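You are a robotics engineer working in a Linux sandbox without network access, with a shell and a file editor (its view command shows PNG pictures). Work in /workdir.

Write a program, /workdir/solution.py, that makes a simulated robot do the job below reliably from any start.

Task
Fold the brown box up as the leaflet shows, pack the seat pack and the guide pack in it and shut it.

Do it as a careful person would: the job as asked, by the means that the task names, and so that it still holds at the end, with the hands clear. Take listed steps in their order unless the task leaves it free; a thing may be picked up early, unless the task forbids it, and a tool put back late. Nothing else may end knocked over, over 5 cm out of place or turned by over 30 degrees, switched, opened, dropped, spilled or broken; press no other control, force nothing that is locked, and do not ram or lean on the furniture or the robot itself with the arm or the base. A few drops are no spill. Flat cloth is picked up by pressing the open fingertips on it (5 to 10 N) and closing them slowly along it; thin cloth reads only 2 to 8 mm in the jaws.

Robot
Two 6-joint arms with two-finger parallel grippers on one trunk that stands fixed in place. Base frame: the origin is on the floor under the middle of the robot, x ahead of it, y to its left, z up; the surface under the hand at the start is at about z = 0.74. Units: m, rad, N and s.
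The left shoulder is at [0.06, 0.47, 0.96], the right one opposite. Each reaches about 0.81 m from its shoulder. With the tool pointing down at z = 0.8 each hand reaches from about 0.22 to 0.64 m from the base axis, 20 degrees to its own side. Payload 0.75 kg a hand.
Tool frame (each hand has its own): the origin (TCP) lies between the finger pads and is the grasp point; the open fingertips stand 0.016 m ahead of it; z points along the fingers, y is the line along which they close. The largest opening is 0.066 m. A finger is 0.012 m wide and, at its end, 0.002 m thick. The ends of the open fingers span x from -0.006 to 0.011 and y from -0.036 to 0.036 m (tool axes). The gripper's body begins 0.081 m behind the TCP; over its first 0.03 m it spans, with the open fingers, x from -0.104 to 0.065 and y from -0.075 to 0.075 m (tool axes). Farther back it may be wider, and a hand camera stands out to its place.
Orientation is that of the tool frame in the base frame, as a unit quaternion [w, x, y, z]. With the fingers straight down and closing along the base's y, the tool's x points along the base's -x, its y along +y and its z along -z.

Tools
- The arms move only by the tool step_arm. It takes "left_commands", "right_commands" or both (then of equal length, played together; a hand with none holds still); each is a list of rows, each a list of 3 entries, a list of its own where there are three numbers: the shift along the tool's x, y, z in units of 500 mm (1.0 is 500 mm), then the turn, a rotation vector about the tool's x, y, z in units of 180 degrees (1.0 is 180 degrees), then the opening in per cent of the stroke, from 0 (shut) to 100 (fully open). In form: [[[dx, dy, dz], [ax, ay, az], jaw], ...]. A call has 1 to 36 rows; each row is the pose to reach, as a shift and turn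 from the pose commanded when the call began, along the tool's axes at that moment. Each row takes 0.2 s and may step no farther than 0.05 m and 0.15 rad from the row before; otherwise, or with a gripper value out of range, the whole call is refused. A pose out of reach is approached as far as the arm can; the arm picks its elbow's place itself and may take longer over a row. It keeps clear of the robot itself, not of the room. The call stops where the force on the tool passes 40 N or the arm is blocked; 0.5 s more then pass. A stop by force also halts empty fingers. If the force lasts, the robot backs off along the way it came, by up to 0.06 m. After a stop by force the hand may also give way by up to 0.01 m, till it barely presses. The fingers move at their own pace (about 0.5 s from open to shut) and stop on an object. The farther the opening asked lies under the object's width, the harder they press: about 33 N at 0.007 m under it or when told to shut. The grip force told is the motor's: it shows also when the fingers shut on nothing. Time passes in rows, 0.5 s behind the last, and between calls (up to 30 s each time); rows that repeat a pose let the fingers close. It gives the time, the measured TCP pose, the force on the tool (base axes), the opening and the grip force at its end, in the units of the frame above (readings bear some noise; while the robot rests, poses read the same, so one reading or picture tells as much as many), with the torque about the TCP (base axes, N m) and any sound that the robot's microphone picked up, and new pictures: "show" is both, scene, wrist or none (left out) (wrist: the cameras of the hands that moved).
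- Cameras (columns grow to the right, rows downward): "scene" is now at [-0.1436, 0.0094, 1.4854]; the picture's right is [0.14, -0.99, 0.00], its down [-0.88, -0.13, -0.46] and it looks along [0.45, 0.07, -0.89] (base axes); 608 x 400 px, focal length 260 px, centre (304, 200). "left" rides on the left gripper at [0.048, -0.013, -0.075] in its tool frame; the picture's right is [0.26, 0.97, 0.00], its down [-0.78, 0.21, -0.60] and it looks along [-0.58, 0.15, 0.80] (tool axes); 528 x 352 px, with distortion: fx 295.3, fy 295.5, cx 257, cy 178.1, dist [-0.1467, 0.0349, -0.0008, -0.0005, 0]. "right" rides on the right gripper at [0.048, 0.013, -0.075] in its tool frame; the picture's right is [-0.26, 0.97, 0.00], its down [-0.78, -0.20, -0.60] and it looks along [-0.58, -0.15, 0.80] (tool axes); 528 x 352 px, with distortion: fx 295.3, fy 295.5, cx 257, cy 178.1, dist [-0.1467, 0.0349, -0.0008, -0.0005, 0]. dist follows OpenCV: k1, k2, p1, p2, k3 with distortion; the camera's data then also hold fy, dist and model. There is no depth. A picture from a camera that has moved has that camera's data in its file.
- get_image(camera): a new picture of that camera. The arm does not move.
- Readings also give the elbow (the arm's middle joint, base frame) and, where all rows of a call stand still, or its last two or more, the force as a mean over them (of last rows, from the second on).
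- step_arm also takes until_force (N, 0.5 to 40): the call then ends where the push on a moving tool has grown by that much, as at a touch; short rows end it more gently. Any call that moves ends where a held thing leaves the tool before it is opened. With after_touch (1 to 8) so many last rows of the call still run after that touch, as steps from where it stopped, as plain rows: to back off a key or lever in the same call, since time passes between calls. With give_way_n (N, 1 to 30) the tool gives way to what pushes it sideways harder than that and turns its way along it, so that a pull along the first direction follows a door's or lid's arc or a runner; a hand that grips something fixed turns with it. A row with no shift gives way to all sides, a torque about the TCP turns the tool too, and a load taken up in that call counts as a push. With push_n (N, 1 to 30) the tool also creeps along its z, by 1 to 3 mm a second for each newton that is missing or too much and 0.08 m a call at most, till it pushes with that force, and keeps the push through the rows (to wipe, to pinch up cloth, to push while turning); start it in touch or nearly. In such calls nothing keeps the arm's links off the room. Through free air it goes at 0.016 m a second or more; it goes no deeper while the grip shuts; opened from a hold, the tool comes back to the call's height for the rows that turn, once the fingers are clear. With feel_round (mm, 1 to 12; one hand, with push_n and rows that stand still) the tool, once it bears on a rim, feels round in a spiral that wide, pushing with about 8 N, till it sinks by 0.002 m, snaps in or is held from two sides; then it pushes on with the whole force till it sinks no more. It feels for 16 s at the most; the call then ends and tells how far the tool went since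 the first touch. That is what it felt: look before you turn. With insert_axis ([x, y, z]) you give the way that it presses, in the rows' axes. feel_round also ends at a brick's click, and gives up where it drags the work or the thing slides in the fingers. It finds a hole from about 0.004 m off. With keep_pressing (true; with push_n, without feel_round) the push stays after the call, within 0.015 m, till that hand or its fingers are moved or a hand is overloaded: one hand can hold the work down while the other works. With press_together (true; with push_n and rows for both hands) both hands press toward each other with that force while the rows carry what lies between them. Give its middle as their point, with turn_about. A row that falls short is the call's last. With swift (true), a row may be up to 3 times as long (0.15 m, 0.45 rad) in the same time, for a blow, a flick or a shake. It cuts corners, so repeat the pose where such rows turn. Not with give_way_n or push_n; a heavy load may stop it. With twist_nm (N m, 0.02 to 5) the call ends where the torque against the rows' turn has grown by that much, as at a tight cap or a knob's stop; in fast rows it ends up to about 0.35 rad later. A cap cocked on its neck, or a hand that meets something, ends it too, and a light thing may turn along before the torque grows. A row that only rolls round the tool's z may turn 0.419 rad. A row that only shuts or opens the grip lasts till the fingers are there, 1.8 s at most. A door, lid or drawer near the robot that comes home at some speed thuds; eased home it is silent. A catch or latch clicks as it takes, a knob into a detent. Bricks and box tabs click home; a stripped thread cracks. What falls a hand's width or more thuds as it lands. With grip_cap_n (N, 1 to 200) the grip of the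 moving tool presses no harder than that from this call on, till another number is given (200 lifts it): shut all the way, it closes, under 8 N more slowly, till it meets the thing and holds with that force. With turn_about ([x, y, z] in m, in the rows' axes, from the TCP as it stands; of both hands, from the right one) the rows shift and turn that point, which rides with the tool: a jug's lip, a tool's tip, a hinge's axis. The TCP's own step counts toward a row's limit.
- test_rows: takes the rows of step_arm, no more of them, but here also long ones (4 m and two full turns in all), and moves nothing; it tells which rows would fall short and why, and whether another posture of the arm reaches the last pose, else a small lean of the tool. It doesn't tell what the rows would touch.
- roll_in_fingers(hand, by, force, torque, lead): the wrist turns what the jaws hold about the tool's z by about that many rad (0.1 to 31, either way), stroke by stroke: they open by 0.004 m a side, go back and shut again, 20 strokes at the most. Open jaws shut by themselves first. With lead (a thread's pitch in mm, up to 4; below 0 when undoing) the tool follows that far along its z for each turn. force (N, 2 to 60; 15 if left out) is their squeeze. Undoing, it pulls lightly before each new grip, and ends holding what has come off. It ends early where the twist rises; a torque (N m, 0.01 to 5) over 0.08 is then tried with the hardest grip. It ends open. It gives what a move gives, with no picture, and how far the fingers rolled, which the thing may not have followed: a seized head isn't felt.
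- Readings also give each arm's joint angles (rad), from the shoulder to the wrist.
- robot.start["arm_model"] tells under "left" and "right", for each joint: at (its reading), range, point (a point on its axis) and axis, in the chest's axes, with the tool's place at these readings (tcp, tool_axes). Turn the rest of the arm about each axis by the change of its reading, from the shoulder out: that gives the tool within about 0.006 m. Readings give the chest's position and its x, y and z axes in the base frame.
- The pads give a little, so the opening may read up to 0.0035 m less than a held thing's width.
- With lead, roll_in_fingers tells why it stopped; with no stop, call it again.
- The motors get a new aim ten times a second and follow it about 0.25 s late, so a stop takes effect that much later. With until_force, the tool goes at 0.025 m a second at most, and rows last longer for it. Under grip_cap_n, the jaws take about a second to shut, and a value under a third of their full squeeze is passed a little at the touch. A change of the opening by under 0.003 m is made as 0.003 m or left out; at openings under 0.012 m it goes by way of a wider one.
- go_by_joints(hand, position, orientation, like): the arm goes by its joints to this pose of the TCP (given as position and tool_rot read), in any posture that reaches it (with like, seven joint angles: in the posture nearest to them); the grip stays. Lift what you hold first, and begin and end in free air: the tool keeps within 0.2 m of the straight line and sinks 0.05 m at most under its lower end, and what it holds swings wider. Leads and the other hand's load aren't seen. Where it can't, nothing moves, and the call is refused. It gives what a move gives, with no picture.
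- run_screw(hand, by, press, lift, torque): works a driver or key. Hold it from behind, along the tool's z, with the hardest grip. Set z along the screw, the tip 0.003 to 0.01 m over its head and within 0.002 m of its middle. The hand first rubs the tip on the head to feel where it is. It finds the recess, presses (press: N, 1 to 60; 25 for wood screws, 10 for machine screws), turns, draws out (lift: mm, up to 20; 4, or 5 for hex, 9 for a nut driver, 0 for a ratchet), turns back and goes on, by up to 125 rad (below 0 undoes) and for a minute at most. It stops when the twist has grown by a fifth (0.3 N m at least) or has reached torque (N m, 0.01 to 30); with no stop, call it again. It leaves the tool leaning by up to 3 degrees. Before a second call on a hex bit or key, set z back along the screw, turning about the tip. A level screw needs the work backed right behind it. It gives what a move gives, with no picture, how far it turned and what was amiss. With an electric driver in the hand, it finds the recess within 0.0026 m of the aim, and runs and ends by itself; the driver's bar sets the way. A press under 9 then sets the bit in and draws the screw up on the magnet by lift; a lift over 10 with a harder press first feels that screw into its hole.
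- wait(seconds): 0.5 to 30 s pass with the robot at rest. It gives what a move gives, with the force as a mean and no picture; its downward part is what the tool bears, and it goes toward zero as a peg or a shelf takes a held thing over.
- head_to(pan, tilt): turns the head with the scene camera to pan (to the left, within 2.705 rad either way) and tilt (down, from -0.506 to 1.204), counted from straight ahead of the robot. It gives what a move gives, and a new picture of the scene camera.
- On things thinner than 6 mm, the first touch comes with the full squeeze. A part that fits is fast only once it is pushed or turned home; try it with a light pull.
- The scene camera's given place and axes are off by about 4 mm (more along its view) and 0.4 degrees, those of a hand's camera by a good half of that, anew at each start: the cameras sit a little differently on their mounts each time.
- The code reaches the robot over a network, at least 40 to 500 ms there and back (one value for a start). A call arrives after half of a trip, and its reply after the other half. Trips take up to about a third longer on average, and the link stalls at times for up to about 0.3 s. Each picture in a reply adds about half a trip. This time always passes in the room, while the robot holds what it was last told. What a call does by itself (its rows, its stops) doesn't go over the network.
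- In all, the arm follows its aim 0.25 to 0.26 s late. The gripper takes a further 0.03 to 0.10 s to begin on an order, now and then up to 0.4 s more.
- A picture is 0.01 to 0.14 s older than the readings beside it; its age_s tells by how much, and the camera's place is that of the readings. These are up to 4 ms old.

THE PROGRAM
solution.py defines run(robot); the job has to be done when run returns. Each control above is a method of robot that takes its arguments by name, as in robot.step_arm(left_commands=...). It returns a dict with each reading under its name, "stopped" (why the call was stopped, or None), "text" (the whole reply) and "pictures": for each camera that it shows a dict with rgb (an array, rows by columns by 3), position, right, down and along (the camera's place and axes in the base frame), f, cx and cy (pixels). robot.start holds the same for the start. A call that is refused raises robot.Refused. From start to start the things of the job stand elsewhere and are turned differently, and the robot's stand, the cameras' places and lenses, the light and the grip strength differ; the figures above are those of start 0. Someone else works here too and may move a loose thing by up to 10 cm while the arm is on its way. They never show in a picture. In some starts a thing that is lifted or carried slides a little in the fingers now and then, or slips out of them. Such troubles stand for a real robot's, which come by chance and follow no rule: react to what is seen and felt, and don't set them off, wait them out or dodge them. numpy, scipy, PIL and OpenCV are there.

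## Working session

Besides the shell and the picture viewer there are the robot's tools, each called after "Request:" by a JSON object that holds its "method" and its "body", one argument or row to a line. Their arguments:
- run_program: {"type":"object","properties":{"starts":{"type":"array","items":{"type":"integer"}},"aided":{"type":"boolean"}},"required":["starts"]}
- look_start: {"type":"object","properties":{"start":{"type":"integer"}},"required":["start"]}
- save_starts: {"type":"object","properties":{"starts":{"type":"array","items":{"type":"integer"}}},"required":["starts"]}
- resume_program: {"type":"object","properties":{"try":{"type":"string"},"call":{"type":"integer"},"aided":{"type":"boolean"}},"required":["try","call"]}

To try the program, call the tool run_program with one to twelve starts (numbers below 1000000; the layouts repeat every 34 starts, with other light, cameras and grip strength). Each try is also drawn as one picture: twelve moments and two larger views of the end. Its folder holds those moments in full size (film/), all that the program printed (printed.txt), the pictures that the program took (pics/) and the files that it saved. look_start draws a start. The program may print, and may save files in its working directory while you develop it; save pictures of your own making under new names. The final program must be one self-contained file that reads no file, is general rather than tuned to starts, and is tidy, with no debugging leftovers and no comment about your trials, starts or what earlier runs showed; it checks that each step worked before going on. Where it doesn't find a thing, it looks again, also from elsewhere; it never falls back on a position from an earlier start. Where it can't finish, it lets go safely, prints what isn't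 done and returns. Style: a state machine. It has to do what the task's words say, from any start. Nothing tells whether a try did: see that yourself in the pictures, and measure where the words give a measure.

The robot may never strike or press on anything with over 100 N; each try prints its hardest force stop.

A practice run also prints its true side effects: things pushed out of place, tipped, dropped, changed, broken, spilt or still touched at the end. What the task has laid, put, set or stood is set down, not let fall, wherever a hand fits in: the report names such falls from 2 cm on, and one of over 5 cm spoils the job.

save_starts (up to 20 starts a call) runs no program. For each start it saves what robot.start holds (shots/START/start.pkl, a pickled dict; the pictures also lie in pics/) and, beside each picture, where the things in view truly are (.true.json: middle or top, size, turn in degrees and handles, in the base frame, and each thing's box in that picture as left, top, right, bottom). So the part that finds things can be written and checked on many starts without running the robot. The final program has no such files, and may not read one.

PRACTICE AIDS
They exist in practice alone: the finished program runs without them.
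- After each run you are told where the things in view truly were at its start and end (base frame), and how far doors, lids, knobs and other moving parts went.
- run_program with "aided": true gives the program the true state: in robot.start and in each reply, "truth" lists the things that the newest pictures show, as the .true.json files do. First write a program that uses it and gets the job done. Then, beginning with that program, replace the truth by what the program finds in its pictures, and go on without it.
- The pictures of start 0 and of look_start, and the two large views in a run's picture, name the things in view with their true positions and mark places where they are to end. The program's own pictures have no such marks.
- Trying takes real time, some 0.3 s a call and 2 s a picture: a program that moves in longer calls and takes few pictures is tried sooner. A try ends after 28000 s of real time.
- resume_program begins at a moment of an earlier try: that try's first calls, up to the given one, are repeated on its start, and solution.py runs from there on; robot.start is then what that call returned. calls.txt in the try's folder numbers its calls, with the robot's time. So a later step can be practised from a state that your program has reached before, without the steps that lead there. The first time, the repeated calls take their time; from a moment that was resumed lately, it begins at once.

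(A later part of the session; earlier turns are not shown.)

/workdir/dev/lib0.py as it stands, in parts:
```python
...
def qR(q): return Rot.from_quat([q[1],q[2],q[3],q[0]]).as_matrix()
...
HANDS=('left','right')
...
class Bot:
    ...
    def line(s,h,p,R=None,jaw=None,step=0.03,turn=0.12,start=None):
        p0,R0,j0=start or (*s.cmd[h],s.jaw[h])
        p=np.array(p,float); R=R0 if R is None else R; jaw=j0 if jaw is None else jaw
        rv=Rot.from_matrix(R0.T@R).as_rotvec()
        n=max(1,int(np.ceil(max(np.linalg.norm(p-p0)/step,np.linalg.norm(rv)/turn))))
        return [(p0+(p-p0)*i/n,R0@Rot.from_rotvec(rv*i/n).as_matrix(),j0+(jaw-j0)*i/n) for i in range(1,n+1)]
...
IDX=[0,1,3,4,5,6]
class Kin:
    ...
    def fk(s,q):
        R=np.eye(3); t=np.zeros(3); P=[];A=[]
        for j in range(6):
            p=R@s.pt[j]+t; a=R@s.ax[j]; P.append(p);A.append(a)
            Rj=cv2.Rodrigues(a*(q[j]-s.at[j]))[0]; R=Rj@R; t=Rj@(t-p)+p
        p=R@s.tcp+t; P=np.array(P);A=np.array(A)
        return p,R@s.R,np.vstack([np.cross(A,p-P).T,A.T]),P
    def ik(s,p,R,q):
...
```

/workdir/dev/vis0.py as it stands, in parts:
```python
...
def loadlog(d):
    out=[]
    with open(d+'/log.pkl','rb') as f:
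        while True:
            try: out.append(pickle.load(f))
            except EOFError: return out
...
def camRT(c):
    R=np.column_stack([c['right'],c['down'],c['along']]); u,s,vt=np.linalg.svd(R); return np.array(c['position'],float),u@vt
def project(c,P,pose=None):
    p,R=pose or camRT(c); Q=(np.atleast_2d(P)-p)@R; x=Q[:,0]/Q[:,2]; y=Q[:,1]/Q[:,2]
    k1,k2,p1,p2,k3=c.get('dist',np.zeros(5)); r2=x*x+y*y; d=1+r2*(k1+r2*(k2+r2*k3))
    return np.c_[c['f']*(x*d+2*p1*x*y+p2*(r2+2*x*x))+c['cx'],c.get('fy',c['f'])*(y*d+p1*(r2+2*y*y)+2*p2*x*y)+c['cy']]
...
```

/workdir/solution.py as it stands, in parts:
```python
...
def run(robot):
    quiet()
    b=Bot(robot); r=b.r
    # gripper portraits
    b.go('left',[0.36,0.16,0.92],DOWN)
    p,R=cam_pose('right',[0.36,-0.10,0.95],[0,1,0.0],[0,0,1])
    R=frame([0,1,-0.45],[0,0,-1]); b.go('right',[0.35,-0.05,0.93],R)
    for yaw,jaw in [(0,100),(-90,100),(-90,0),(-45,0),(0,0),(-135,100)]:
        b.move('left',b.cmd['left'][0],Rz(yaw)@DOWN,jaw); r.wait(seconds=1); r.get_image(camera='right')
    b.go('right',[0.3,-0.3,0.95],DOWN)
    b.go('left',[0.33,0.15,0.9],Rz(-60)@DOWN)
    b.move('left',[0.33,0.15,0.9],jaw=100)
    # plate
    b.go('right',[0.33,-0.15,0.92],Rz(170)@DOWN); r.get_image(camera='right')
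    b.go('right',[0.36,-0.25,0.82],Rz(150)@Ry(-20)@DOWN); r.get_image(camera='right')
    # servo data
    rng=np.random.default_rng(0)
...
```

View /tmp/a.png

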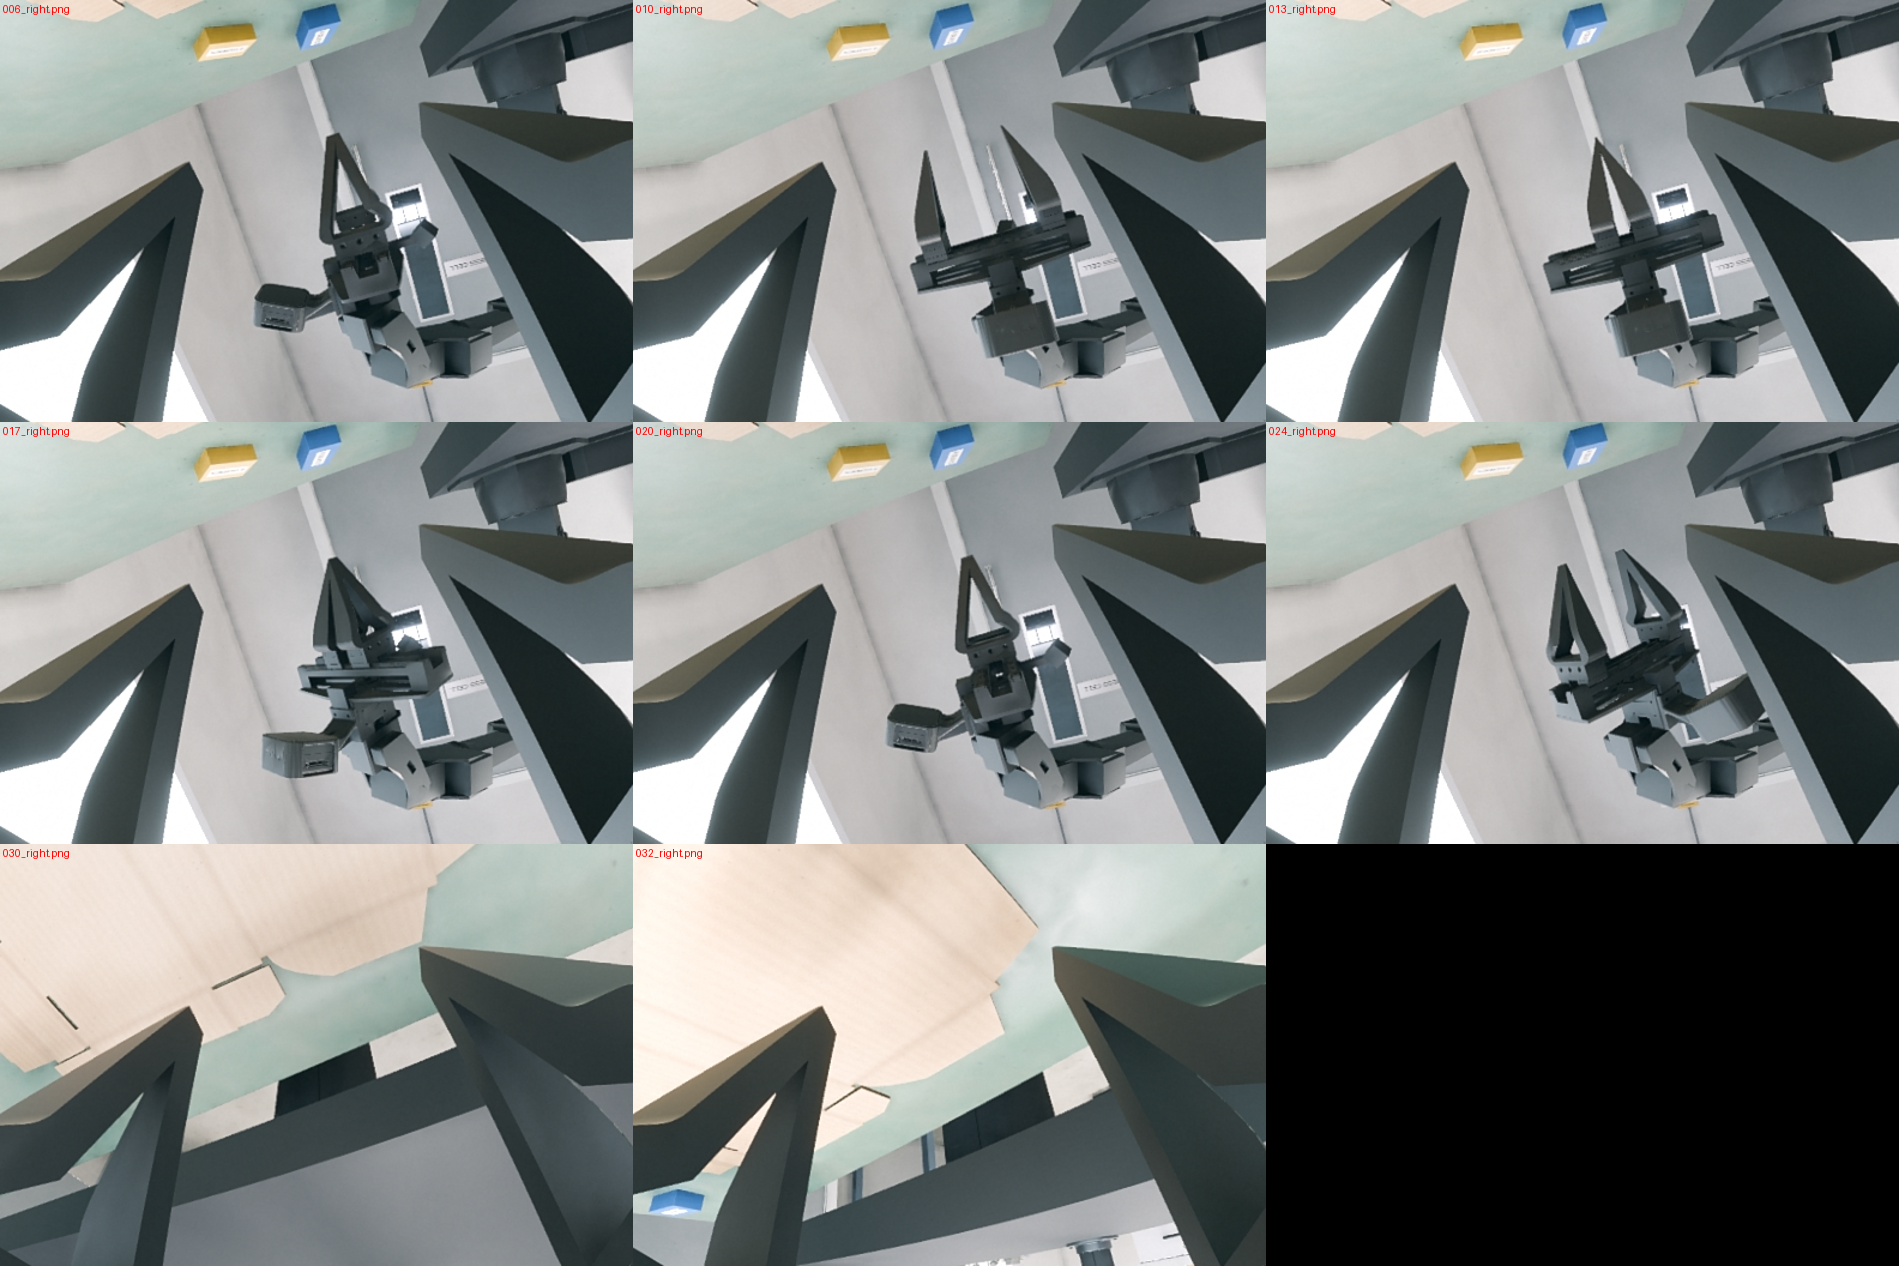

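```bash
cd /workdir; cat >> dev/vis0.py <<'EOF'
STD={'stopped','text','time_s','chest position','chest axes','head pan, tilt','truth','pictures','arm_model'}
def extras(r): return {k:v for k,v in r.items() if k not in STD and not k.startswith(('left_','right_'))}
def track(L):
    cmd={}
    for name,k,r,tag in L:
        if name=='go_by_joints': cmd[k['hand']]=(np.array(k['position']),qR(k['orientation']))
        elif name=='step_arm':
            for h in HANDS:
                if h+'_commands' in k and h in cmd:
                    row=k[h+'_commands'][-1]; c=cmd[h]; cmd[h]=(c[0]+c[1]@np.array(row[0])*.5,c[1]@Rot.from_rotvec(np.array(row[1])*np.pi).as_matrix())
        yield name,k,r,tag,dict(cmd)
EOF
cat > /tmp/t.py <<'EOF'
exec(open('/workdir/dev/vis0.py').read())
L=loadlog('runs/005_start17')
for i,(name,k,r,tag,cmd) in enumerate(track(L)):
    if 'left_position' not in r: continue
    if extras(r) or r['stopped']: print(i,name,extras(r),r['stopped'])
    if 27<=i<62: print(i,name[:4],r['time_s'],*[(((r[h+'_position']-cmd[h][0])*1e3).round(1),np.degrees(Rot.from_matrix(qR(r[h+'_tool_rot'])@cmd[h][1].T).as_rotvec()).round(1)) for h in HANDS])
EOF
python3 /tmp/t.py | sed 's/array//g' | cut -c1-260
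```

```text
3 step_arm {"left joints allow a turn about the tool's z of": [3.84, -2.269]} None
6 step_arm {"left joints allow a turn about the tool's z of": [2.269, -3.84]} None
9 step_arm {"left joints allow a turn about the tool's z of": [2.269, -3.84]} None
12 step_arm {"left joints allow a turn about the tool's z of": [2.967, -2.967]} None
15 step_arm {"left joints allow a turn about the tool's z of": [3.84, -2.269]} None
18 step_arm {"left joints allow a turn about the tool's z of": [1.396, -4.538]} None
23 step_arm {"left joints allow a turn about the tool's z of": [2.793, -3.142]} None
28 go_b 40.4 (([ -1.6,   2.4, -10.1]), ([ 1.1,  1.1, -0.3])) (([ -2.8,  -3.4, -18.7]), ([-1.9,  2.3,  0.1]))
29 go_b 42.2 (([-1.6, -0.5, -1.4]), ([ 0.5,  0.3, -0.3])) (([ -2.7,  -2.8, -17.8]), ([-1.8,  2.2,  0.1]))
30 go_b 44.1 (([-1.8,  0.1, -1.9]), ([ 0.6,  0.4, -0.3])) (([ 0.5, -0.4, -0.5]), ([-0.2,  0.2,  0.1]))
31 step_arm {"left joints allow a turn about the tool's z of": [1.571, -4.538], "right joints allow a turn about the tool's z of": [4.014, -2.094]} None
31 step 46.0 (([-4.4,  3.2, -5.6]), ([ 0.9,  0.3, -0.1])) (([-4.4, -3. , -5.2]), ([-0.8,  0.4,  0.3]))
32 wait 47.1 (([-4.3,  3. , -5.5]), ([ 0.7,  0.4, -0.1])) (([-4.1, -2.7, -5.1]), ([-0.7,  0.3,  0.1]))
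33 wait 48.6 (([-3.9,  2.8, -5.4]), ([ 0.7,  0.4, -0.1])) (([-3.6, -2.4, -4.6]), ([-0.8,  0.3,  0. ]))
34 wait 52.2 (([-3.5,  2.5, -5.1]), ([ 0.7,  0.3, -0.1])) (([-3. , -2.4, -4.5]), ([-0.6,  0.4,  0. ]))
35 step_arm {"left joints allow a turn about the tool's z of": [1.571, -4.538], "right joints allow a turn about the tool's z of": [4.014, -2.094]} None
35 step 53.0 (([-4.5,  3.6, -5.9]), ([0.8, 0.5, 0. ])) (([-4.7, -2.8, -4.8]), ([-0.8,  0.3,  0.2]))
36 step_arm {"left joints allow a turn about the tool's z of": [1.745, -4.363], "right joints allow a turn about the tool's z of": [4.014, -2.094]} None
36 step 53.8 (([-4.6,  3.7, -5.4]), ([ 0.9,  0.5, -0.1])) (([-4.2, -3.1, -5.2]), ([-0.8,  0.3,  0.2]))
37 step_arm {"left joints allow a turn about the tool's z of": [1.745, -4.363], "right joints allow a turn about the tool's z of": [4.014, -2.094]} None
37 step 54.5 (([-4.7,  3.6, -4.9]), ([ 0.9,  0.5, -0.1])) (([-5.1, -3.6, -5.3]), ([-0.7,  0.3,  0.1]))
38 step_arm {"left joints allow a turn about the tool's z of": [1.745, -4.363], "right joints allow a turn about the tool's z of": [4.014, -2.094]} None
38 step 55.3 (([-4.8,  3.2, -5.7]), ([ 1. ,  0.5, -0. ])) (([-4.4, -2.7, -5.2]), ([-0.8,  0.2,  0.2]))
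39 step_arm {"left joints allow a turn about the tool's z of": [1.745, -4.363], "right joints allow a turn about the tool's z of": [4.014, -2.094]} None
39 step 56.1 (([-5. ,  3.3, -5.8]), ([ 0.9,  0.5, -0.1])) (([-4.6, -3.1, -5.4]), ([-0.8,  0.2,  0.2]))
40 step_arm {"left joints allow a turn about the tool's z of": [1.745, -4.363], "right joints allow a turn about the tool's z of": [4.014, -2.094]} None
40 step 56.8 (([-4.5,  3.6, -5.8]), ([ 1. ,  0.5, -0. ])) (([-4.7, -3.1, -5.4]), ([-0.8,  0.2,  0.2]))
41 step_arm {"left joints allow a turn about the tool's z of": [1.745, -4.363], "right joints allow a turn about the tool's z of": [4.014, -2.094]} None
41 step 57.6 (([-4.3,  3.4, -5.6]), ([ 0.9,  0.5, -0.1])) (([-5.3, -3.4, -5.1]), ([-0.8,  0.4,  0.3]))
42 step_arm {"left joints allow a turn about the tool's z of": [1.745, -4.363], "right joints allow a turn about the tool's z of": [4.014, -2.094]} None
42 step 58.3 (([-4.6,  3.5, -5.3]), ([ 0.9,  0.5, -0.1])) (([-5.4, -3.5, -5.5]), ([-0.7,  0.4,  0.3]))
43 step_arm {"left joints allow a turn about the tool's z of": [1.745, -4.363], "right joints allow a turn about the tool's z of": [4.014, -2.094]} None
43 step 59.1 (([-4.6,  3.4, -5.1]), ([ 0.9,  0.5, -0.1])) (([-5.4, -2.4, -4.9]), ([-0.7,  0.4,  0.3]))
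44 step_arm {"left joints allow a turn about the tool's z of": [1.745, -4.363], "right joints allow a turn about the tool's z of": [4.014, -2.094]} None
44 step 59.8 (([-4.1,  3.6, -5.4]), ([0.8, 0.5, 0. ])) (([-4.8, -3.2, -5.1]), ([-0.8,  0.3,  0.2]))
45 step_arm {"left joints allow a turn about the tool's z of": [1.222, -4.887], "right joints allow a turn about the tool's z of": [4.363, -1.571]} None
45 step 61.6 (([ -2.7,   4.8, -16.1]), ([1.3, 1.6, 0.3])) (([ -2.3,  -1.9, -15. ]), ([-1.3,  1.4, -0.1]))
46 step_arm {"left joints allow a turn about the tool's z of": [1.222, -4.887], "right joints allow a turn about the tool's z of": [4.363, -1.571]} None
46 step 62.4 (([ -3.8,   3.9, -15.6]), ([ 1.5,  1.2, -0.2])) (([ -2.6,  -4.2, -14.9]), ([-1.3,  1.4, -0.1]))
47 step_arm {"left joints allow a turn about the tool's z of": [1.222, -4.887], "right joints allow a turn about the tool's z of": [4.363, -1.571]} None
47 step 63.2 (([ -3.8,   3.5, -16.2]), ([ 1.6,  1.1, -0.1])) (([ -3.7,  -5.2, -14.9]), ([-1.2,  1.5, -0.1]))
48 step_arm {"left joints allow a turn about the tool's z of": [1.222, -4.887], "right joints allow a turn about the tool's z of": [4.363, -1.571]} None
48 step 64.1 (([ -4. ,   3.4, -15.8]), ([ 1.5,  1.1, -0. ])) (([ -5.2,  -5.3, -14.5]), ([-1.2,  1.7, -0. ]))
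49 step_arm {"left joints allow a turn about the tool's z of": [1.222, -4.887], "right joints allow a turn about the tool's z of": [4.363, -1.571]} None
49 step 64.9 (([ -3.9,   3.8, -16. ]), ([ 1.6,  1.2, -0.2])) (([ -5.2,  -5.5, -14.1]), ([-1.1,  1.6, -0. ]))
50 step_arm {"left joints allow a turn about the tool's z of": [1.222, -4.887], "right joints allow a turn about the tool's z of": [4.363, -1.571]} None
50 step 65.6 (([ -2.9,   3.4, -16.2]), ([ 1.4,  1.2, -0. ])) (([ -5.8,  -5.7, -13. ]), ([-1.1,  1.4,  0.1]))
51 step_arm {"left joints allow a turn about the tool's z of": [1.222, -4.887], "right joints allow a turn about the tool's z of": [4.363, -1.571]} None
51 step 66.4 (([ -3.3,   3.6, -16.3]), ([ 1.6,  1.2, -0.2])) (([ -5.4,  -4.7, -11.9]), ([-1. ,  1.3, -0.1]))
52 step_arm {"left joints allow a turn about the tool's z of": [1.222, -4.887], "right joints allow a turn about the tool's z of": [4.363, -1.571]} None
52 step 67.1 (([ -3.7,   3.6, -16.3]), ([ 1.6,  1.2, -0.2])) (([ -4.9,  -5.4, -10.6]), ([-0.9,  1.3,  0.1]))
53 step_arm {"left joints allow a turn about the tool's z of": [1.222, -4.887], "right joints allow a turn about the tool's z of": [4.363, -1.571]} None
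53 step 67.9 (([ -4.3,   3.8, -16.4]), ([ 1.5,  1.2, -0.2])) (([-4.4, -4.8, -8.9]), ([-0.8,  0.9, -0. ]))
54 step_arm {"left joints allow a turn about the tool's z of": [1.222, -4.887], "right joints allow a turn about the tool's z of": [4.363, -1.571]} None
54 step 68.6 (([ -4.2,   3.1, -15.5]), ([ 1.5,  1.3, -0.1])) (([-3.5, -4.3, -7.2]), ([-0.6,  0.8,  0. ]))
55 step_arm {"left joints allow a turn about the tool's z of": [1.047, -4.887], "right joints allow a turn about the tool's z of": [4.363, -1.745]} None
55 step 69.4 (([ -3.6,   3.7, -16.1]), ([ 1.6,  1.2, -0.2])) (([-3.8, -5.2, -6.8]), ([-0.6,  0.8,  0. ]))
56 step_arm {"left joints allow a turn about the tool's z of": [2.094, -4.014], "right joints allow a turn about the tool's z of": [5.585, -0.524]} None
56 step 71.1 (([ -6.6,   5.6, -19.3]), ([1.5, 2. , 0. ])) (([ 1.8, -0.6, -0.6]), ([-0.2, -0. , -0.1]))
57 step_arm {"left joints allow a turn about the tool's z of": [2.094, -4.014], "right joints allow a turn about the tool's z of": [5.585, -0.524]} None
57 step 71.9 (([ -6.2,   5.9, -19.5]), ([ 1.5,  1.9, -0.1])) (([ 0.7, -1.5, -3.8]), ([-0.4,  0.1,  0.1]))
58 step_arm {"left joints allow a turn about the tool's z of": [2.094, -4.014], "right joints allow a turn about the tool's z of": [5.585, -0.524]} None
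58 step 72.6 (([ -6.1,   5.7, -19.1]), ([ 1.6,  2. , -0.1])) (([-0.3, -2.2, -6.8]), ([-0.6,  0.5,  0.2]))
59 step_arm {"left joints allow a turn about the tool's z of": [2.094, -4.014], "right joints allow a turn about the tool's z of": [5.585, -0.524]} None
59 step 73.4 (([ -6.1,   5.9, -19.7]), ([ 1.6,  2. , -0.1])) (([-1. , -2.8, -9.5]), ([-0.9,  0.8,  0.1]))
60 step_arm {"left joints allow a turn about the tool's z of": [2.094, -4.014], "right joints allow a turn about the tool's z of": [5.585, -0.524]} None
60 step 74.1 (([ -6.2,   5.6, -20. ]), ([1.6, 2.1, 0. ])) (([ -2.2,  -2.9, -12.3]), ([-1.1,  1.1,  0. ]))
61 step_arm {"left joints allow a turn about the tool's z of": [2.094, -4.014], "right joints allow a turn about the tool's z of": [5.411, -0.524]} None
61 step 74.9 (([ -5.7,   5.8, -19.3]), ([1.6, 1.9, 0.1])) (([ -3.2,  -3.1, -15. ]), ([-1.1,  1.3,  0.2]))
62 step_arm {"left joints allow a turn about the tool's z of": [2.094, -4.014], "right joints allow a turn about the tool's z of": [5.411, -0.524]} None
63 step_arm {"left joints allow a turn about the tool's z of": [2.094, -4.014], "right joints allow a turn about the tool's z of": [5.411, -0.698]} None
64 step_arm {"left joints allow a turn about the tool's z of": [2.094, -3.84], "right joints allow a turn about the tool's z of": [5.411, -0.698]} None
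65 step_arm {"left joints allow a turn about the tool's z of": [2.094, -3.84], "right joints allow a turn about the tool's z of": [5.411, -0.698]} None
66 step_arm {"left joints allow a turn about the tool's z of": [2.094, -3.84], "right joints allow a turn about the tool's z of": [5.411, -0.698]} None
67 step_arm {"left joints allow a turn about the tool's z of": [2.793, -3.142], "right joints allow a turn about the tool's z of": [5.411, -0.698]} None
71 step_arm {"left joints allow a turn about the tool's z of": [2.967, -3.142], "right joints allow a turn about the tool's z of": [5.585, -0.698]} None
72 step_arm {"left joints allow a turn about the tool's z of": [2.967, -3.142], "right joints allow a turn about the tool's z of": [5.585, -0.698]} None
73 step_arm {"left joints allow a turn about the tool's z of": [2.967, -3.142], "right joints allow a turn about the tool's z of": [5.585, -0.698]} None
74 step_arm {"left joints allow a turn about the tool's z of": [2.967, -3.142], "right joints allow a turn about the tool's z of": [5.585, -0.524]} None
75 step_arm {"left joints allow a turn about the tool's z of": [2.967, -3.142], "right joints allow a turn about the tool's z of": [5.585, -0.524]} None
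76 step_arm {"left joints allow a turn about the tool's z of": [2.967, -3.142], "right joints allow a turn about the tool's z of": [5.585, -0.524]} None
77 step_arm {"left joints allow a turn about the tool's z of": [2.967, -3.142], "right joints allow a turn about the tool's z of": [5.585, -0.524]} None
78 step_arm {"left joints allow a turn about the tool's z of": [2.967, -3.142], "right joints allow a turn about the tool's z of": [5.76, -0.524]} None
79 step_arm {"left joints allow a turn about the tool's z of": [2.967, -3.142], "right joints allow a turn about the tool's z of": [5.76, -0.524]} None
80 step_arm {"left joints allow a turn about the tool's z of": [2.967, -3.142], "right joints allow a turn about the tool's z of": [5.76, -0.524]} None
81 step_arm {"left joints allow a turn about the tool's z of": [2.967, -3.142], "right joints allow a turn about the tool's z of": [4.014, -2.094]} None
82 step_arm {"left joints allow a turn about the tool's z of": [3.142, -3.142], "right joints allow a turn about the tool's z of": [4.014, -2.094]} None
83 step_arm {"left joints allow a turn about the tool's z of": [3.142, -3.142], "right joints allow a turn about the tool's z of": [4.014, -2.094]} None
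84 step_arm {"left joints allow a turn about the tool's z of": [3.142, -3.142], "right joints allow a turn about the tool's z of": [4.014, -2.094]} None
85 step_arm {"left joints allow a turn about the tool's z of": [3.142, -2.967], "right joints allow a turn about the tool's z of": [4.014, -2.094]} None
86 step_arm {"left joints allow a turn about the tool's z of": [3.142, -2.967], "right joints allow a turn about the tool's z of": [4.014, -2.094]} None
87 step_arm {"left joints allow a turn about the tool's z of": [3.142, -2.967], "right joints allow a turn about the tool's z of": [4.014, -2.094]} None
88 step_arm {"left joints allow a turn about the tool's z of": [3.142, -2.967], "right joints allow a turn about the tool's z of": [4.014, -2.094]} None
89 step_arm {"left joints allow a turn about the tool's z of": [3.142, -2.967], "right joints allow a turn about the tool's z of": [4.014, -2.094]} None
90 step_arm {"left joints allow a turn about the tool's z of": [3.142, -2.967], "right joints allow a turn about the tool's z of": [4.014, -2.094]} None
91 step_arm {"left joints allow a turn about the tool's z of": [3.142, -2.967], "right joints allow a turn about the tool's z of": [4.014, -2.094]} None
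92 step_arm {"left joints allow a turn about the tool's z of": [2.967, -3.142], "right joints allow a turn about the tool's z of": [3.316, -3.142]} None
93 step_arm {"left joints allow a turn about the tool's z of": [2.967, -3.142], "right joints allow a turn about the tool's z of": [3.316, -3.142]} None
94 step_arm {"left joints allow a turn about the tool's z of": [2.967, -3.142], "right joints allow a turn about the tool's z of": [3.491, -3.142]} None
95 step_arm {"left joints allow a turn about the tool's z of": [2.967, -3.142], "right joints allow a turn about the tool's z of": [3.491, -3.142]} None
96 step_arm {"left joints allow a turn about the tool's z of": [2.967, -3.142], "right joints allow a turn about the tool's z of": [3.665, -3.142]} None
97 step_arm {"left joints allow a turn about the tool's z of": [2.967, -3.142], "right joints allow a turn about the tool's z of": [3.665, -3.142]} None
98 step_arm {"left joints allow a turn about the tool's z of": [2.967, -3.142], "right joints allow a turn about the tool's z of": [3.84, -3.142]} None
99 step_arm {"left joints allow a turn about the tool's z of": [2.967, -3.142], "right joints allow a turn about the tool's z of": [4.014, -3.142]} None
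100 step_arm {"left joints allow a turn about the tool's z of": [2.967, -3.142], "right joints allow a turn about the tool's z of": [4.363, -3.142]} None
101 step_arm {"left joints allow a turn about the tool's z of": [2.967, -3.142], "right joints allow a turn about the tool's z of": [4.712, -3.142]} None
102 step_arm {"left joints allow a turn about the tool's z of": [2.967, -3.142], "right joints allow a turn about the tool's z of": [5.236, -3.316]} None
103 step_arm {'right hand out of reach, approached as far as the arm can': "row 1 (row 1: the arm can't take that pose from this posture; short by 0.008 m and 0.052 rad)", "left joints allow a turn about the tool's z of": [2.793, -3.316], "right joints allow a
107 step_arm {"left joints allow a turn about the tool's z of": [2.793, -3.316], "right joints allow a turn about the tool's z of": [4.538, -2.967]} None
108 step_arm {"left joints allow a turn about the tool's z of": [2.793, -3.316], "right joints allow a turn about the tool's z of": [4.712, -2.967]} None
109 step_arm {"left joints allow a turn about the tool's z of": [2.793, -3.316], "right joints allow a turn about the tool's z of": [4.712, -2.793]} None
110 step_arm {"left joints allow a turn about the tool's z of": [2.793, -3.316], "right joints allow a turn about the tool's z of": [4.712, -2.793]} None
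111 step_arm {"left joints allow a turn about the tool's z of": [2.793, -3.316], "right joints allow a turn about the tool's z of": [4.887, -2.618]} None
112 step_arm {"left joints allow a turn about the tool's z of": [2.793, -3.316], "right joints allow a turn about the tool's z of": [4.887, -2.618]} None
113 step_arm {"left joints allow a turn about the tool's z of": [2.793, -3.316], "right joints allow a turn about the tool's z of": [4.887, -2.443]} None
114 step_arm {"left joints allow a turn about the tool's z of": [2.793, -3.316], "right joints allow a turn about the tool's z of": [4.887, -2.443]} None
115 step_arm {"left joints allow a turn about the tool's z of": [2.793, -3.316], "right joints allow a turn about the tool's z of": [4.887, -2.269]} None
116 step_arm {"left joints allow a turn about the tool's z of": [2.793, -3.316], "right joints allow a turn about the tool's z of": [5.061, -2.269]} None
117 step_arm {'right hand out of reach, approached as far as the arm can': "row 1 (row 1: the arm can't take that pose from this posture; short by 0.004 m and 0.052 rad)", "left joints allow a turn about the tool's z of": [2.793, -3.142], "right joints allow a
118 step_arm {"left joints allow a turn about the tool's z of": [2.793, -3.142], "right joints allow a turn about the tool's z of": [5.061, -2.094]} None
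119 step_arm {"left joints allow a turn about the tool's z of": [2.793, -3.142], "right joints allow a turn about the tool's z of": [5.236, -2.094]} None
120 step_arm {"left joints allow a turn about the tool's z of": [2.793, -3.142], "right joints allow a turn about the tool's z of": [5.411, -2.269]} None
121 step_arm {"left joints allow a turn about the tool's z of": [2.793, -3.142], "right joints allow a turn about the tool's z of": [5.76, -2.618]} None
122 step_arm {"left joints allow a turn about the tool's z of": [2.793, -3.142], "right joints allow a turn about the tool's z of": [5.934, -3.142]} None
123 step_arm {"left joints allow a turn about the tool's z of": [2.793, -3.142], "right joints allow a turn about the tool's z of": [5.934, -3.142]} None
124 step_arm {"left joints allow a turn about the tool's z of": [2.793, -3.316], "right joints allow a turn about the tool's z of": [5.934, -3.142]} None
125 step_arm {"left joints allow a turn about the tool's z of": [2.793, -3.316], "right joints allow a turn about the tool's z of": [5.934, -6.109]} None
126 step_arm {"left joints allow a turn about the tool's z of": [2.793, -3.316], "right joints allow a turn about the tool's z of": [5.934, -6.109]} None
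127 step_arm {"left joints allow a turn about the tool's z of": [2.793, -3.316], "right joints allow a turn about the tool's z of": [5.934, -6.109]} None
128 step_arm {'right hand out of reach, approached as far as the arm can': "row 5 (row 5: the arm would meet the robot's body; short by 0.006 m and 0.017 rad)", "left joints allow a turn about the tool's z of": [3.142, -2.793], "right joints allow a turn about
129 step_arm {"left joints allow a turn about the tool's z of": [3.142, -2.793], "right joints allow a turn about the tool's z of": [1.745, 0.0]} None
130 step_arm {"left joints allow a turn about the tool's z of": [3.142, -2.793], "right joints allow a turn about the tool's z of": [1.745, 0.0]} None
131 step_arm {"left joints allow a turn about the tool's z of": [3.142, -2.793], "right joints allow a turn about the tool's z of": [1.745, 0.0]} None
132 step_arm {"left joints allow a turn about the tool's z of": [3.142, -2.793], "right joints allow a turn about the tool's z of": [1.745, 0.0]} None
133 step_arm {"left joints allow a turn about the tool's z of": [3.142, -2.793], "right joints allow a turn about the tool's z of": [1.745, 0.0]} None
134 step_arm {"left joints allow a turn about the tool's z of": [3.316, -2.793], "right joints allow a turn about the tool's z of": [1.745, 0.0]} None
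135 step_arm {"left joints allow a turn about the tool's z of": [3.316, -2.793], "right joints allow a turn about the tool's z of": [1.745, 0.0]} None
136 step_arm {"left joints allow a turn about the tool's z of": [3.316, -2.793], "right joints allow a turn about the tool's z of": [1.745, 0.0]} None
137 step_arm {"left joints allow a turn about the tool's z of": [3.316, -2.793], "right joints allow a turn about the tool's z of": [1.745, 0.0]} None
138 step_arm {"left joints allow a turn about the tool's z of": [3.316, -2.793], "right joints allow a turn about the tool's z of": [1.745, 0.0]} None
139 step_arm {"left joints allow a turn about the tool's z of": [3.142, -2.967], "right joints allow a turn about the tool's z of": [3.142, -2.967]} None
143 step_arm {"left joints allow a turn about the tool's z of": [3.142, -2.967], "right joints allow a turn about the tool's z of": [3.142, -2.967]} None
144 step_arm {"left joints allow a turn about the tool's z of": [3.142, -2.967], "right joints allow a turn about the tool's z of": [3.142, -2.967]} None
145 step_arm {"left joints allow a turn about the tool's z of": [3.142, -2.967], "right joints allow a turn about the tool's z of": [3.142, -2.967]} None
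146 step_arm {"left joints allow a turn about the tool's z of": [3.142, -2.967], "right joints allow a turn about the tool's z of": [3.142, -2.967]} None
147 step_arm {"left joints allow a turn about the tool's z of": [3.142, -2.967], "right joints allow a turn about the tool's z of": [3.142, -2.967]} None
148 step_arm {"left joints allow a turn about the tool's z of": [3.142, -2.967], "right joints allow a turn about the tool's z of": [3.142, -2.967]} None
149 step_arm {"left joints allow a turn about the tool's z of": [3.142, -2.967], "right joints allow a turn about the tool's z of": [2.967, -2.967]} None
150 step_arm {"left joints allow a turn about the tool's z of": [3.142, -2.967], "right joints allow a turn about the tool's z of": [2.967, -2.967]} None
151 step_arm {"left joints allow a turn about the tool's z of": [3.142, -2.967], "right joints allow a turn about the tool's z of": [2.967, -2.967]} None
152 step_arm {"left joints allow a turn about the tool's z of": [2.967, -2.967], "right joints allow a turn about the tool's z of": [2.967, -2.967]} None
153 step_arm {"left joints allow a turn about the tool's z of": [2.443, -3.491], "right joints allow a turn about the tool's z of": [4.189, -1.92]} None
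154 step_arm {"left joints allow a turn about the tool's z of": [2.443, -3.491], "right joints allow a turn about the tool's z of": [4.189, -1.92]} None
155 step_arm {"left joints allow a turn about the tool's z of": [2.443, -3.491], "right joints allow a turn about the tool's z of": [4.189, -1.92]} None
156 step_arm {"left joints allow a turn about the tool's z of": [2.443, -3.491], "right joints allow a turn about the tool's z of": [4.189, -1.92]} None
157 step_arm {"left joints allow a turn about the tool's z of": [2.443, -3.491], "right joints allow a turn about the tool's z of": [4.189, -1.92]} None
158 step_arm {"left joints allow a turn about the tool's z of": [2.443, -3.491], "right joints allow a turn about the tool's z of": [4.189, -1.92]} None
159 step_arm {"left joints allow a turn about the tool's z of": [2.618, -3.491], "right joints allow a turn about the tool's z of": [4.014, -1.92]} None
160 step_arm {"left joints allow a turn about the tool's z of": [2.618, -3.491], "right joints allow a turn about the tool's z of": [4.014, -1.92]} None
161 step_arm {"left joints allow a turn about the tool's z of": [2.618, -3.491], "right joints allow a turn about the tool's z of": [4.014, -1.92]} None
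162 step_arm {"left joints allow a turn about the tool's z of": [2.618, -3.491], "right joints allow a turn about the tool's z of": [4.014, -1.92]} None
163 step_arm {"left joints allow a turn about the tool's z of": [2.618, -3.491], "right joints allow a turn about the tool's z of": [4.014, -1.92]} None
164 step_arm {"left joints allow a turn about the tool's z of": [2.269, -3.84], "right joints allow a turn about the tool's z of": [5.76, -0.349]} None
165 step_arm {"left joints allow a turn about the tool's z of": [2.094, -3.84], "right joints allow a turn about the tool's z of": [5.76, -0.349]} None
166 step_arm {"left joints allow a turn about the tool's z of": [2.094, -3.84], "right joints allow a turn about the tool's z of": [5.76, -0.349]} None
167 step_arm {"left joints allow a turn about the tool's z of": [2.094, -3.84], "right joints allow a turn about the tool's z of": [5.76, -0.349]} None
168 step_arm {"left joints allow a turn about the tool's z of": [2.094, -3.84], "right joints allow a turn about the tool's z of": [5.76, -0.349]} None
169 step_arm {"left joints allow a turn about the tool's z of": [2.094, -3.84], "right joints allow a turn about the tool's z of": [5.76, -0.349]} None
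170 step_arm {"left joints allow a turn about the tool's z of": [2.094, -3.84], "right joints allow a turn about the tool's z of": [5.76, -0.349]} None
171 step_arm {"left joints allow a turn about the tool's z of": [2.094, -3.84], "right joints allow a turn about the tool's z of": [5.76, -0.349]} None
172 step_arm {"left joints allow a turn about the tool's z of": [2.094, -3.84], "right joints allow a turn about the tool's z of": [5.76, -0.349]} None
173 step_arm {"left joints allow a turn about the tool's z of": [2.094, -3.84], "right joints allow a turn about the tool's z of": [5.76, -0.349]} None
174 step_arm {"left joints allow a turn about the tool's z of": [2.094, -3.84], "right joints allow a turn about the tool's z of": [5.76, -0.349]} None
175 step_arm {"left joints allow a turn about the tool's z of": [2.443, -3.491], "right joints allow a turn about the tool's z of": [3.84, -2.094]} None
179 step_arm {"left joints allow a turn about the tool's z of": [2.443, -3.491], "right joints allow a turn about the tool's z of": [3.84, -2.094]} None
180 step_arm {"left joints allow a turn about the tool's z of": [2.443, -3.491], "right joints allow a turn about the tool's z of": [3.84, -2.094]} None
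181 step_arm {"left joints allow a turn about the tool's z of": [2.443, -3.491], "right joints allow a turn about the tool's z of": [3.84, -2.269]} None
182 step_arm {"left joints allow a turn about the tool's z of": [2.618, -3.491], "right joints allow a turn about the tool's z of": [3.84, -2.269]} None
183 step_arm {"left joints allow a turn about the tool's z of": [2.618, -3.491], "right joints allow a turn about the tool's z of": [3.84, -2.269]} None
184 step_arm {"left joints allow a turn about the tool's z of": [2.618, -3.491], "right joints allow a turn about the tool's z of": [3.84, -2.269]} None
185 step_arm {"left joints allow a turn about the tool's z of": [2.618, -3.491], "right joints allow a turn about the tool's z of": [3.84, -2.269]} None
186 step_arm {"left joints allow a turn about the tool's z of": [2.618, -3.491], "right joints allow a turn about the tool's z of": [3.84, -2.269]} None
187 step_arm {"left joints allow a turn about the tool's z of": [2.618, -3.491], "right joints allow a turn about the tool's z of": [3.84, -2.269]} None
188 step_arm {"left joints allow a turn about the tool's z of": [2.618, -3.491], "right joints allow a turn about the tool's z of": [3.84, -2.269]} None
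189 step_arm {"left joints allow a turn about the tool's z of": [3.316, -2.618], "right joints allow a turn about the tool's z of": [5.76, -0.175]} None
190 step_arm {"left joints allow a turn about the tool's z of": [3.316, -2.618], "right joints allow a turn about the tool's z of": [5.76, -0.175]} None
191 step_arm {"left joints allow a turn about the tool's z of": [3.316, -2.618], "right joints allow a turn about the tool's z of": [5.76, -0.175]} None
192 step_arm {"left joints allow a turn about the tool's z of": [3.316, -2.618], "right joints allow a turn about the tool's z of": [5.76, -0.175]} None
193 step_arm {"left joints allow a turn about the tool's z of": [3.316, -2.618], "right joints allow a turn about the tool's z of": [0.0, 0.0]} None
194 step_arm {"left joints allow a turn about the tool's z of": [3.316, -2.618], "right joints allow a turn about the tool's z of": [0.0, 0.0]} None
195 step_arm {"left joints allow a turn about the tool's z of": [3.316, -2.618], "right joints allow a turn about the tool's z of": [0.0, 0.0]} None
196 step_arm {"left joints allow a turn about the tool's z of": [3.316, -2.618], "right joints allow a turn about the tool's z of": [0.0, 0.0]} None
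197 step_arm {"left joints allow a turn about the tool's z of": [3.316, -2.618], "right joints allow a turn about the tool's z of": [0.0, 0.0]} None
198 step_arm {"left joints allow a turn about the tool's z of": [3.316, -2.618], "right joints allow a turn about the tool's z of": [0.0, 0.0]} None
199 step_arm {'right hand out of reach, approached as far as the arm can': 'row 1 (row 1: joint 4 at its end (1 is at the shoulder); short by 0.004 m and 0.017 rad)', "left joints allow a turn about the tool's z of": [3.316, -2.618], "right joints allow a turn
```

```bash
cd /workdir; sed -i "s/if k not in STD and not k.startswith(('left_','right_'))/if k not in STD and not k.startswith(('left_','right_')) and 'joints allow' not in k/" dev/vis0.py; cat > /tmp/t.py <<'EOF'
exec(open('/workdir/dev/vis0.py').read())
L=loadlog('runs/005_start17'); K={h:Kin(L[0][2],h) for h in HANDS}
D={h:[] for h in HANDS}
for i,(name,k,r,tag,cmd) in enumerate(track(L)):
    if 'left_position' not in r or i<30: continue
    for h in HANDS:
        q=np.array(r[h+'_joint angles'])[IDX]; qc,e=K[h].ik(*cmd[h],q); D[h].append((i,q,qc,r[h+'_contact_force'],r[h+'_moment']))
    if i in(102,103,104,107,116,117,118,127,128,129,139): print(i,*[((r[h+'_position']-cmd[h][0])*1e3).round(1) for h in HANDS])
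# plot
W=1800;H=150; im=np.full((H*6,W,3),255,np.uint8)
for hi,h in enumerate(HANDS):
    d=[x for x in D[h] if x[0]<103]; q=np.array([x[1] for x in d]); qc=np.array([x[2] for x in d])
    for j in range(6):
        y0=H*j+H//2; X=(np.arange(len(d))*12+hi*900+20)
        for g in (-1,0,1,2): cv2.line(im,(hi*900,int(y0-g*30+15)),(hi*900+890,int(y0-g*30+15)),(0,0,0) if g==0 else (220,220,220))
        e=np.degrees(q-qc)[:,j]; v=np.degrees(np.diff(qc[:,j],prepend=qc[0,j]))
        cv2.polylines(im,[np.c_[X,y0-e*30+15].astype(np.int32)],0,(255,0,0),2)
        for x,vv in zip(X,v): cv2.line(im,(int(x),y0+15),(int(x),int(y0+15-np.clip(vv,-1.5,1.5)*30)),(0,0,255),2)
Image.fromarray(im).save('/tmp/a.png')
EOF
python3 /tmp/t.py
```

```text
102 [-2.5  3.  -2.8] [ 0.3 -1.4 -1. ]
103 [ 76.1  22.1 -72.1] [-60.7  35.3 -24.2]
104 [ 75.3  22.2 -72.6] [-60.7  35.1 -24.5]
107 [ 74.3  21.4 -73.1] [-63.2  33.2 -27. ]
116 [ 71.9  19.1 -68.2] [-59.7  39.3 -23.7]
117 [  6.   74.2 -20. ] [-54.8  36.5   3.8]
118 [  5.8  73.2 -20.8] [-53.1  35.8   3.6]
127 [  3.7  73.7 -29.6] [-50.4  39.5   2. ]
128 [20.7 54.5 -7.5] [-32.  62.   1.]
129 [19.9 56.1 -6.5] [-32.8  61.4   1.5]
139 [29.5 46.  -9.9] [-46.4  32.7   1.4]
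```

View /tmp/a.png

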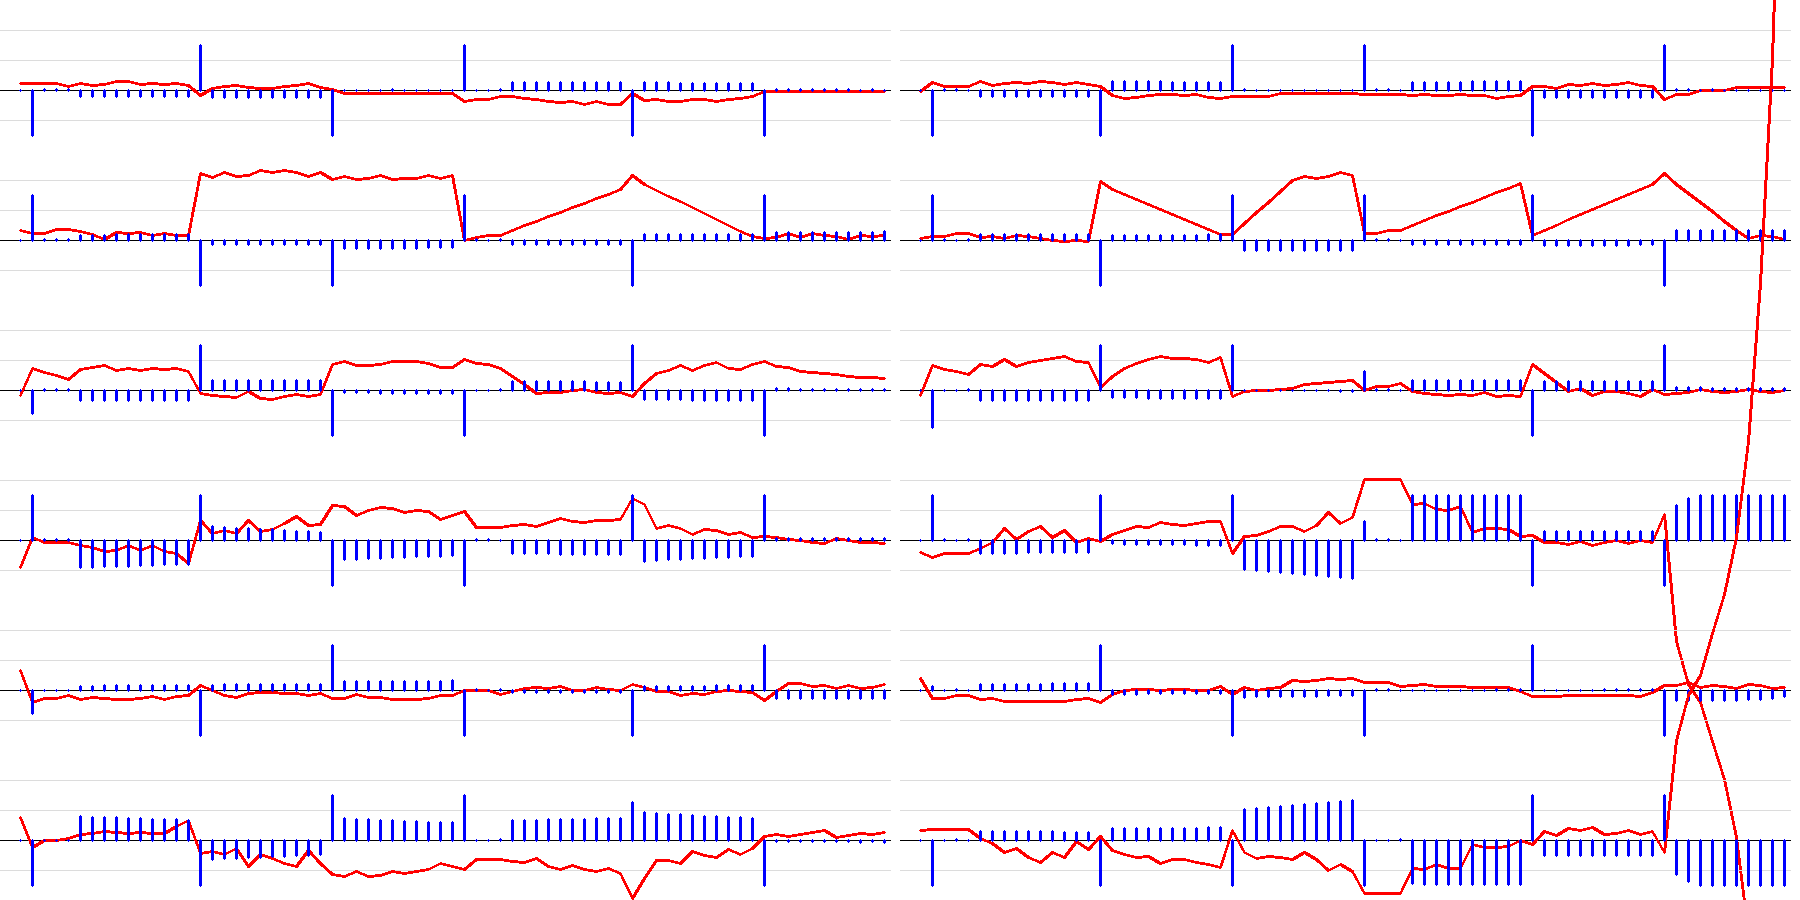

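```bash
cd /workdir; cat > /tmp/t.py <<'EOF'
exec(open('/workdir/dev/vis0.py').read())
L=loadlog('runs/005_start17'); K={h:Kin(L[0][2],h) for h in HANDS}
dq={'right':np.radians([1.1,.5,-.3,-2.7,-.9,.5]),'left':np.radians([1.1,.0,-.0,-1.7,-.0,.0])}
ims=[]
for name,k,r,tag in L[1:22]:
    if 'left_position' in r: last=r
    if name=='get_image':
        c=r['pictures']['right']; q={h:np.array(last[h+'_joint angles'])[IDX] for h in HANDS}
        p,R,_,_=K['right'].fk(q['right']); p2,R2,_,_=K['right'].fk(q['right']+dq['right']); c0=camRT(c); pose=(p2+R2@R.T@(c0[0]-p),R2@R.T@c0[1])
        pl,Rl,_,_=K['left'].fk(q['left']+dq['left'])
        v=Rl.T@(pose[0]-pl); ax=0 if abs(v[1])>abs(v[0]) else 1
        if max(abs(v[:2]))<3*min(abs(v[:2])): continue
        A,Z=np.meshgrid(np.arange(-.12,.09,.0004),np.arange(-.17,.04,.0004)); P=np.zeros(A.shape+(3,)); P[...,ax]=A; P[...,2]=Z
        if ax==0 and last['left_width']>.05: P[...,1]=np.sign(v[1])*.036
        m=project(c,P.reshape(-1,3)@Rl.T+pl,pose).reshape(*A.shape,2).astype(np.float32)
        im=cv2.remap(c['rgb'],m[...,0],m[...,1],cv2.INTER_CUBIC); im=(255*(im/255.)**.7).astype(np.uint8); im=cv2.resize(im,None,fx=1.6,fy=1.6)
        for a in range(-120,90,20):
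            x=int((a+120)*4); cv2.line(im,(x,0),(x,840),(255,0,0),1); cv2.putText(im,str(a),(x+2,12),0,.45,(255,0,0))
        for a in range(-160,40,20):
            y=int((a+170)*4); cv2.line(im,(0,y),(840,y),(255,0,0),1); cv2.putText(im,str(a),(2,y-2),0,.45,(255,0,0))
        ims.append(im); print(v.round(3),last['left_width'])
Image.fromarray(np.vstack([np.hstack(ims[:2]),np.hstack(ims[2:4])])).save('/tmp/a.png')
# tips seen by own camera
c=L[0][2]['pictures']['right']; st=L[0][2]; p=np.array(st['right_position']); R=qR(st['right_tool_rot']); cp,cR=camRT(c); cp=R.T@(cp-p); cR=R.T@cR
print(cp,cR.T)
for px,y in [((158,135),-.033),((169,158),-.033),((351,85),.033),((352,113),.033)]:
    n=cv2.undistortPoints(np.array([[px]],float),np.array([[c['f'],0,c['cx']],[0,c['fy'],c['cy']],[0,0,1]]),c['dist'])[0,0]; d=cR@[*n,1]; print(((cp+d*(y-cp[1])/d[1])*1e3).round(1))
EOF
python3 /tmp/t.py
```

```text
[ 0.018 -0.299  0.01 ] 0.0659
[-0.298 -0.021  0.01 ] 0.0659
[-0.298 -0.02   0.01 ] 0.0
[ 0.017 -0.298  0.008] 0.0
[ 0.04837592  0.01319151 -0.07527845] [[-0.25640567  0.96656883  0.00091267]
 [-0.77448591 -0.20488593 -0.59849255]
 [-0.57829725 -0.15416374  0.80112785]]
[ 10.2 -33.   15.2]
[  0.5 -33.   14.8]
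[12.9 33.  10.7]
[ 2.4 33.  13. ]
```

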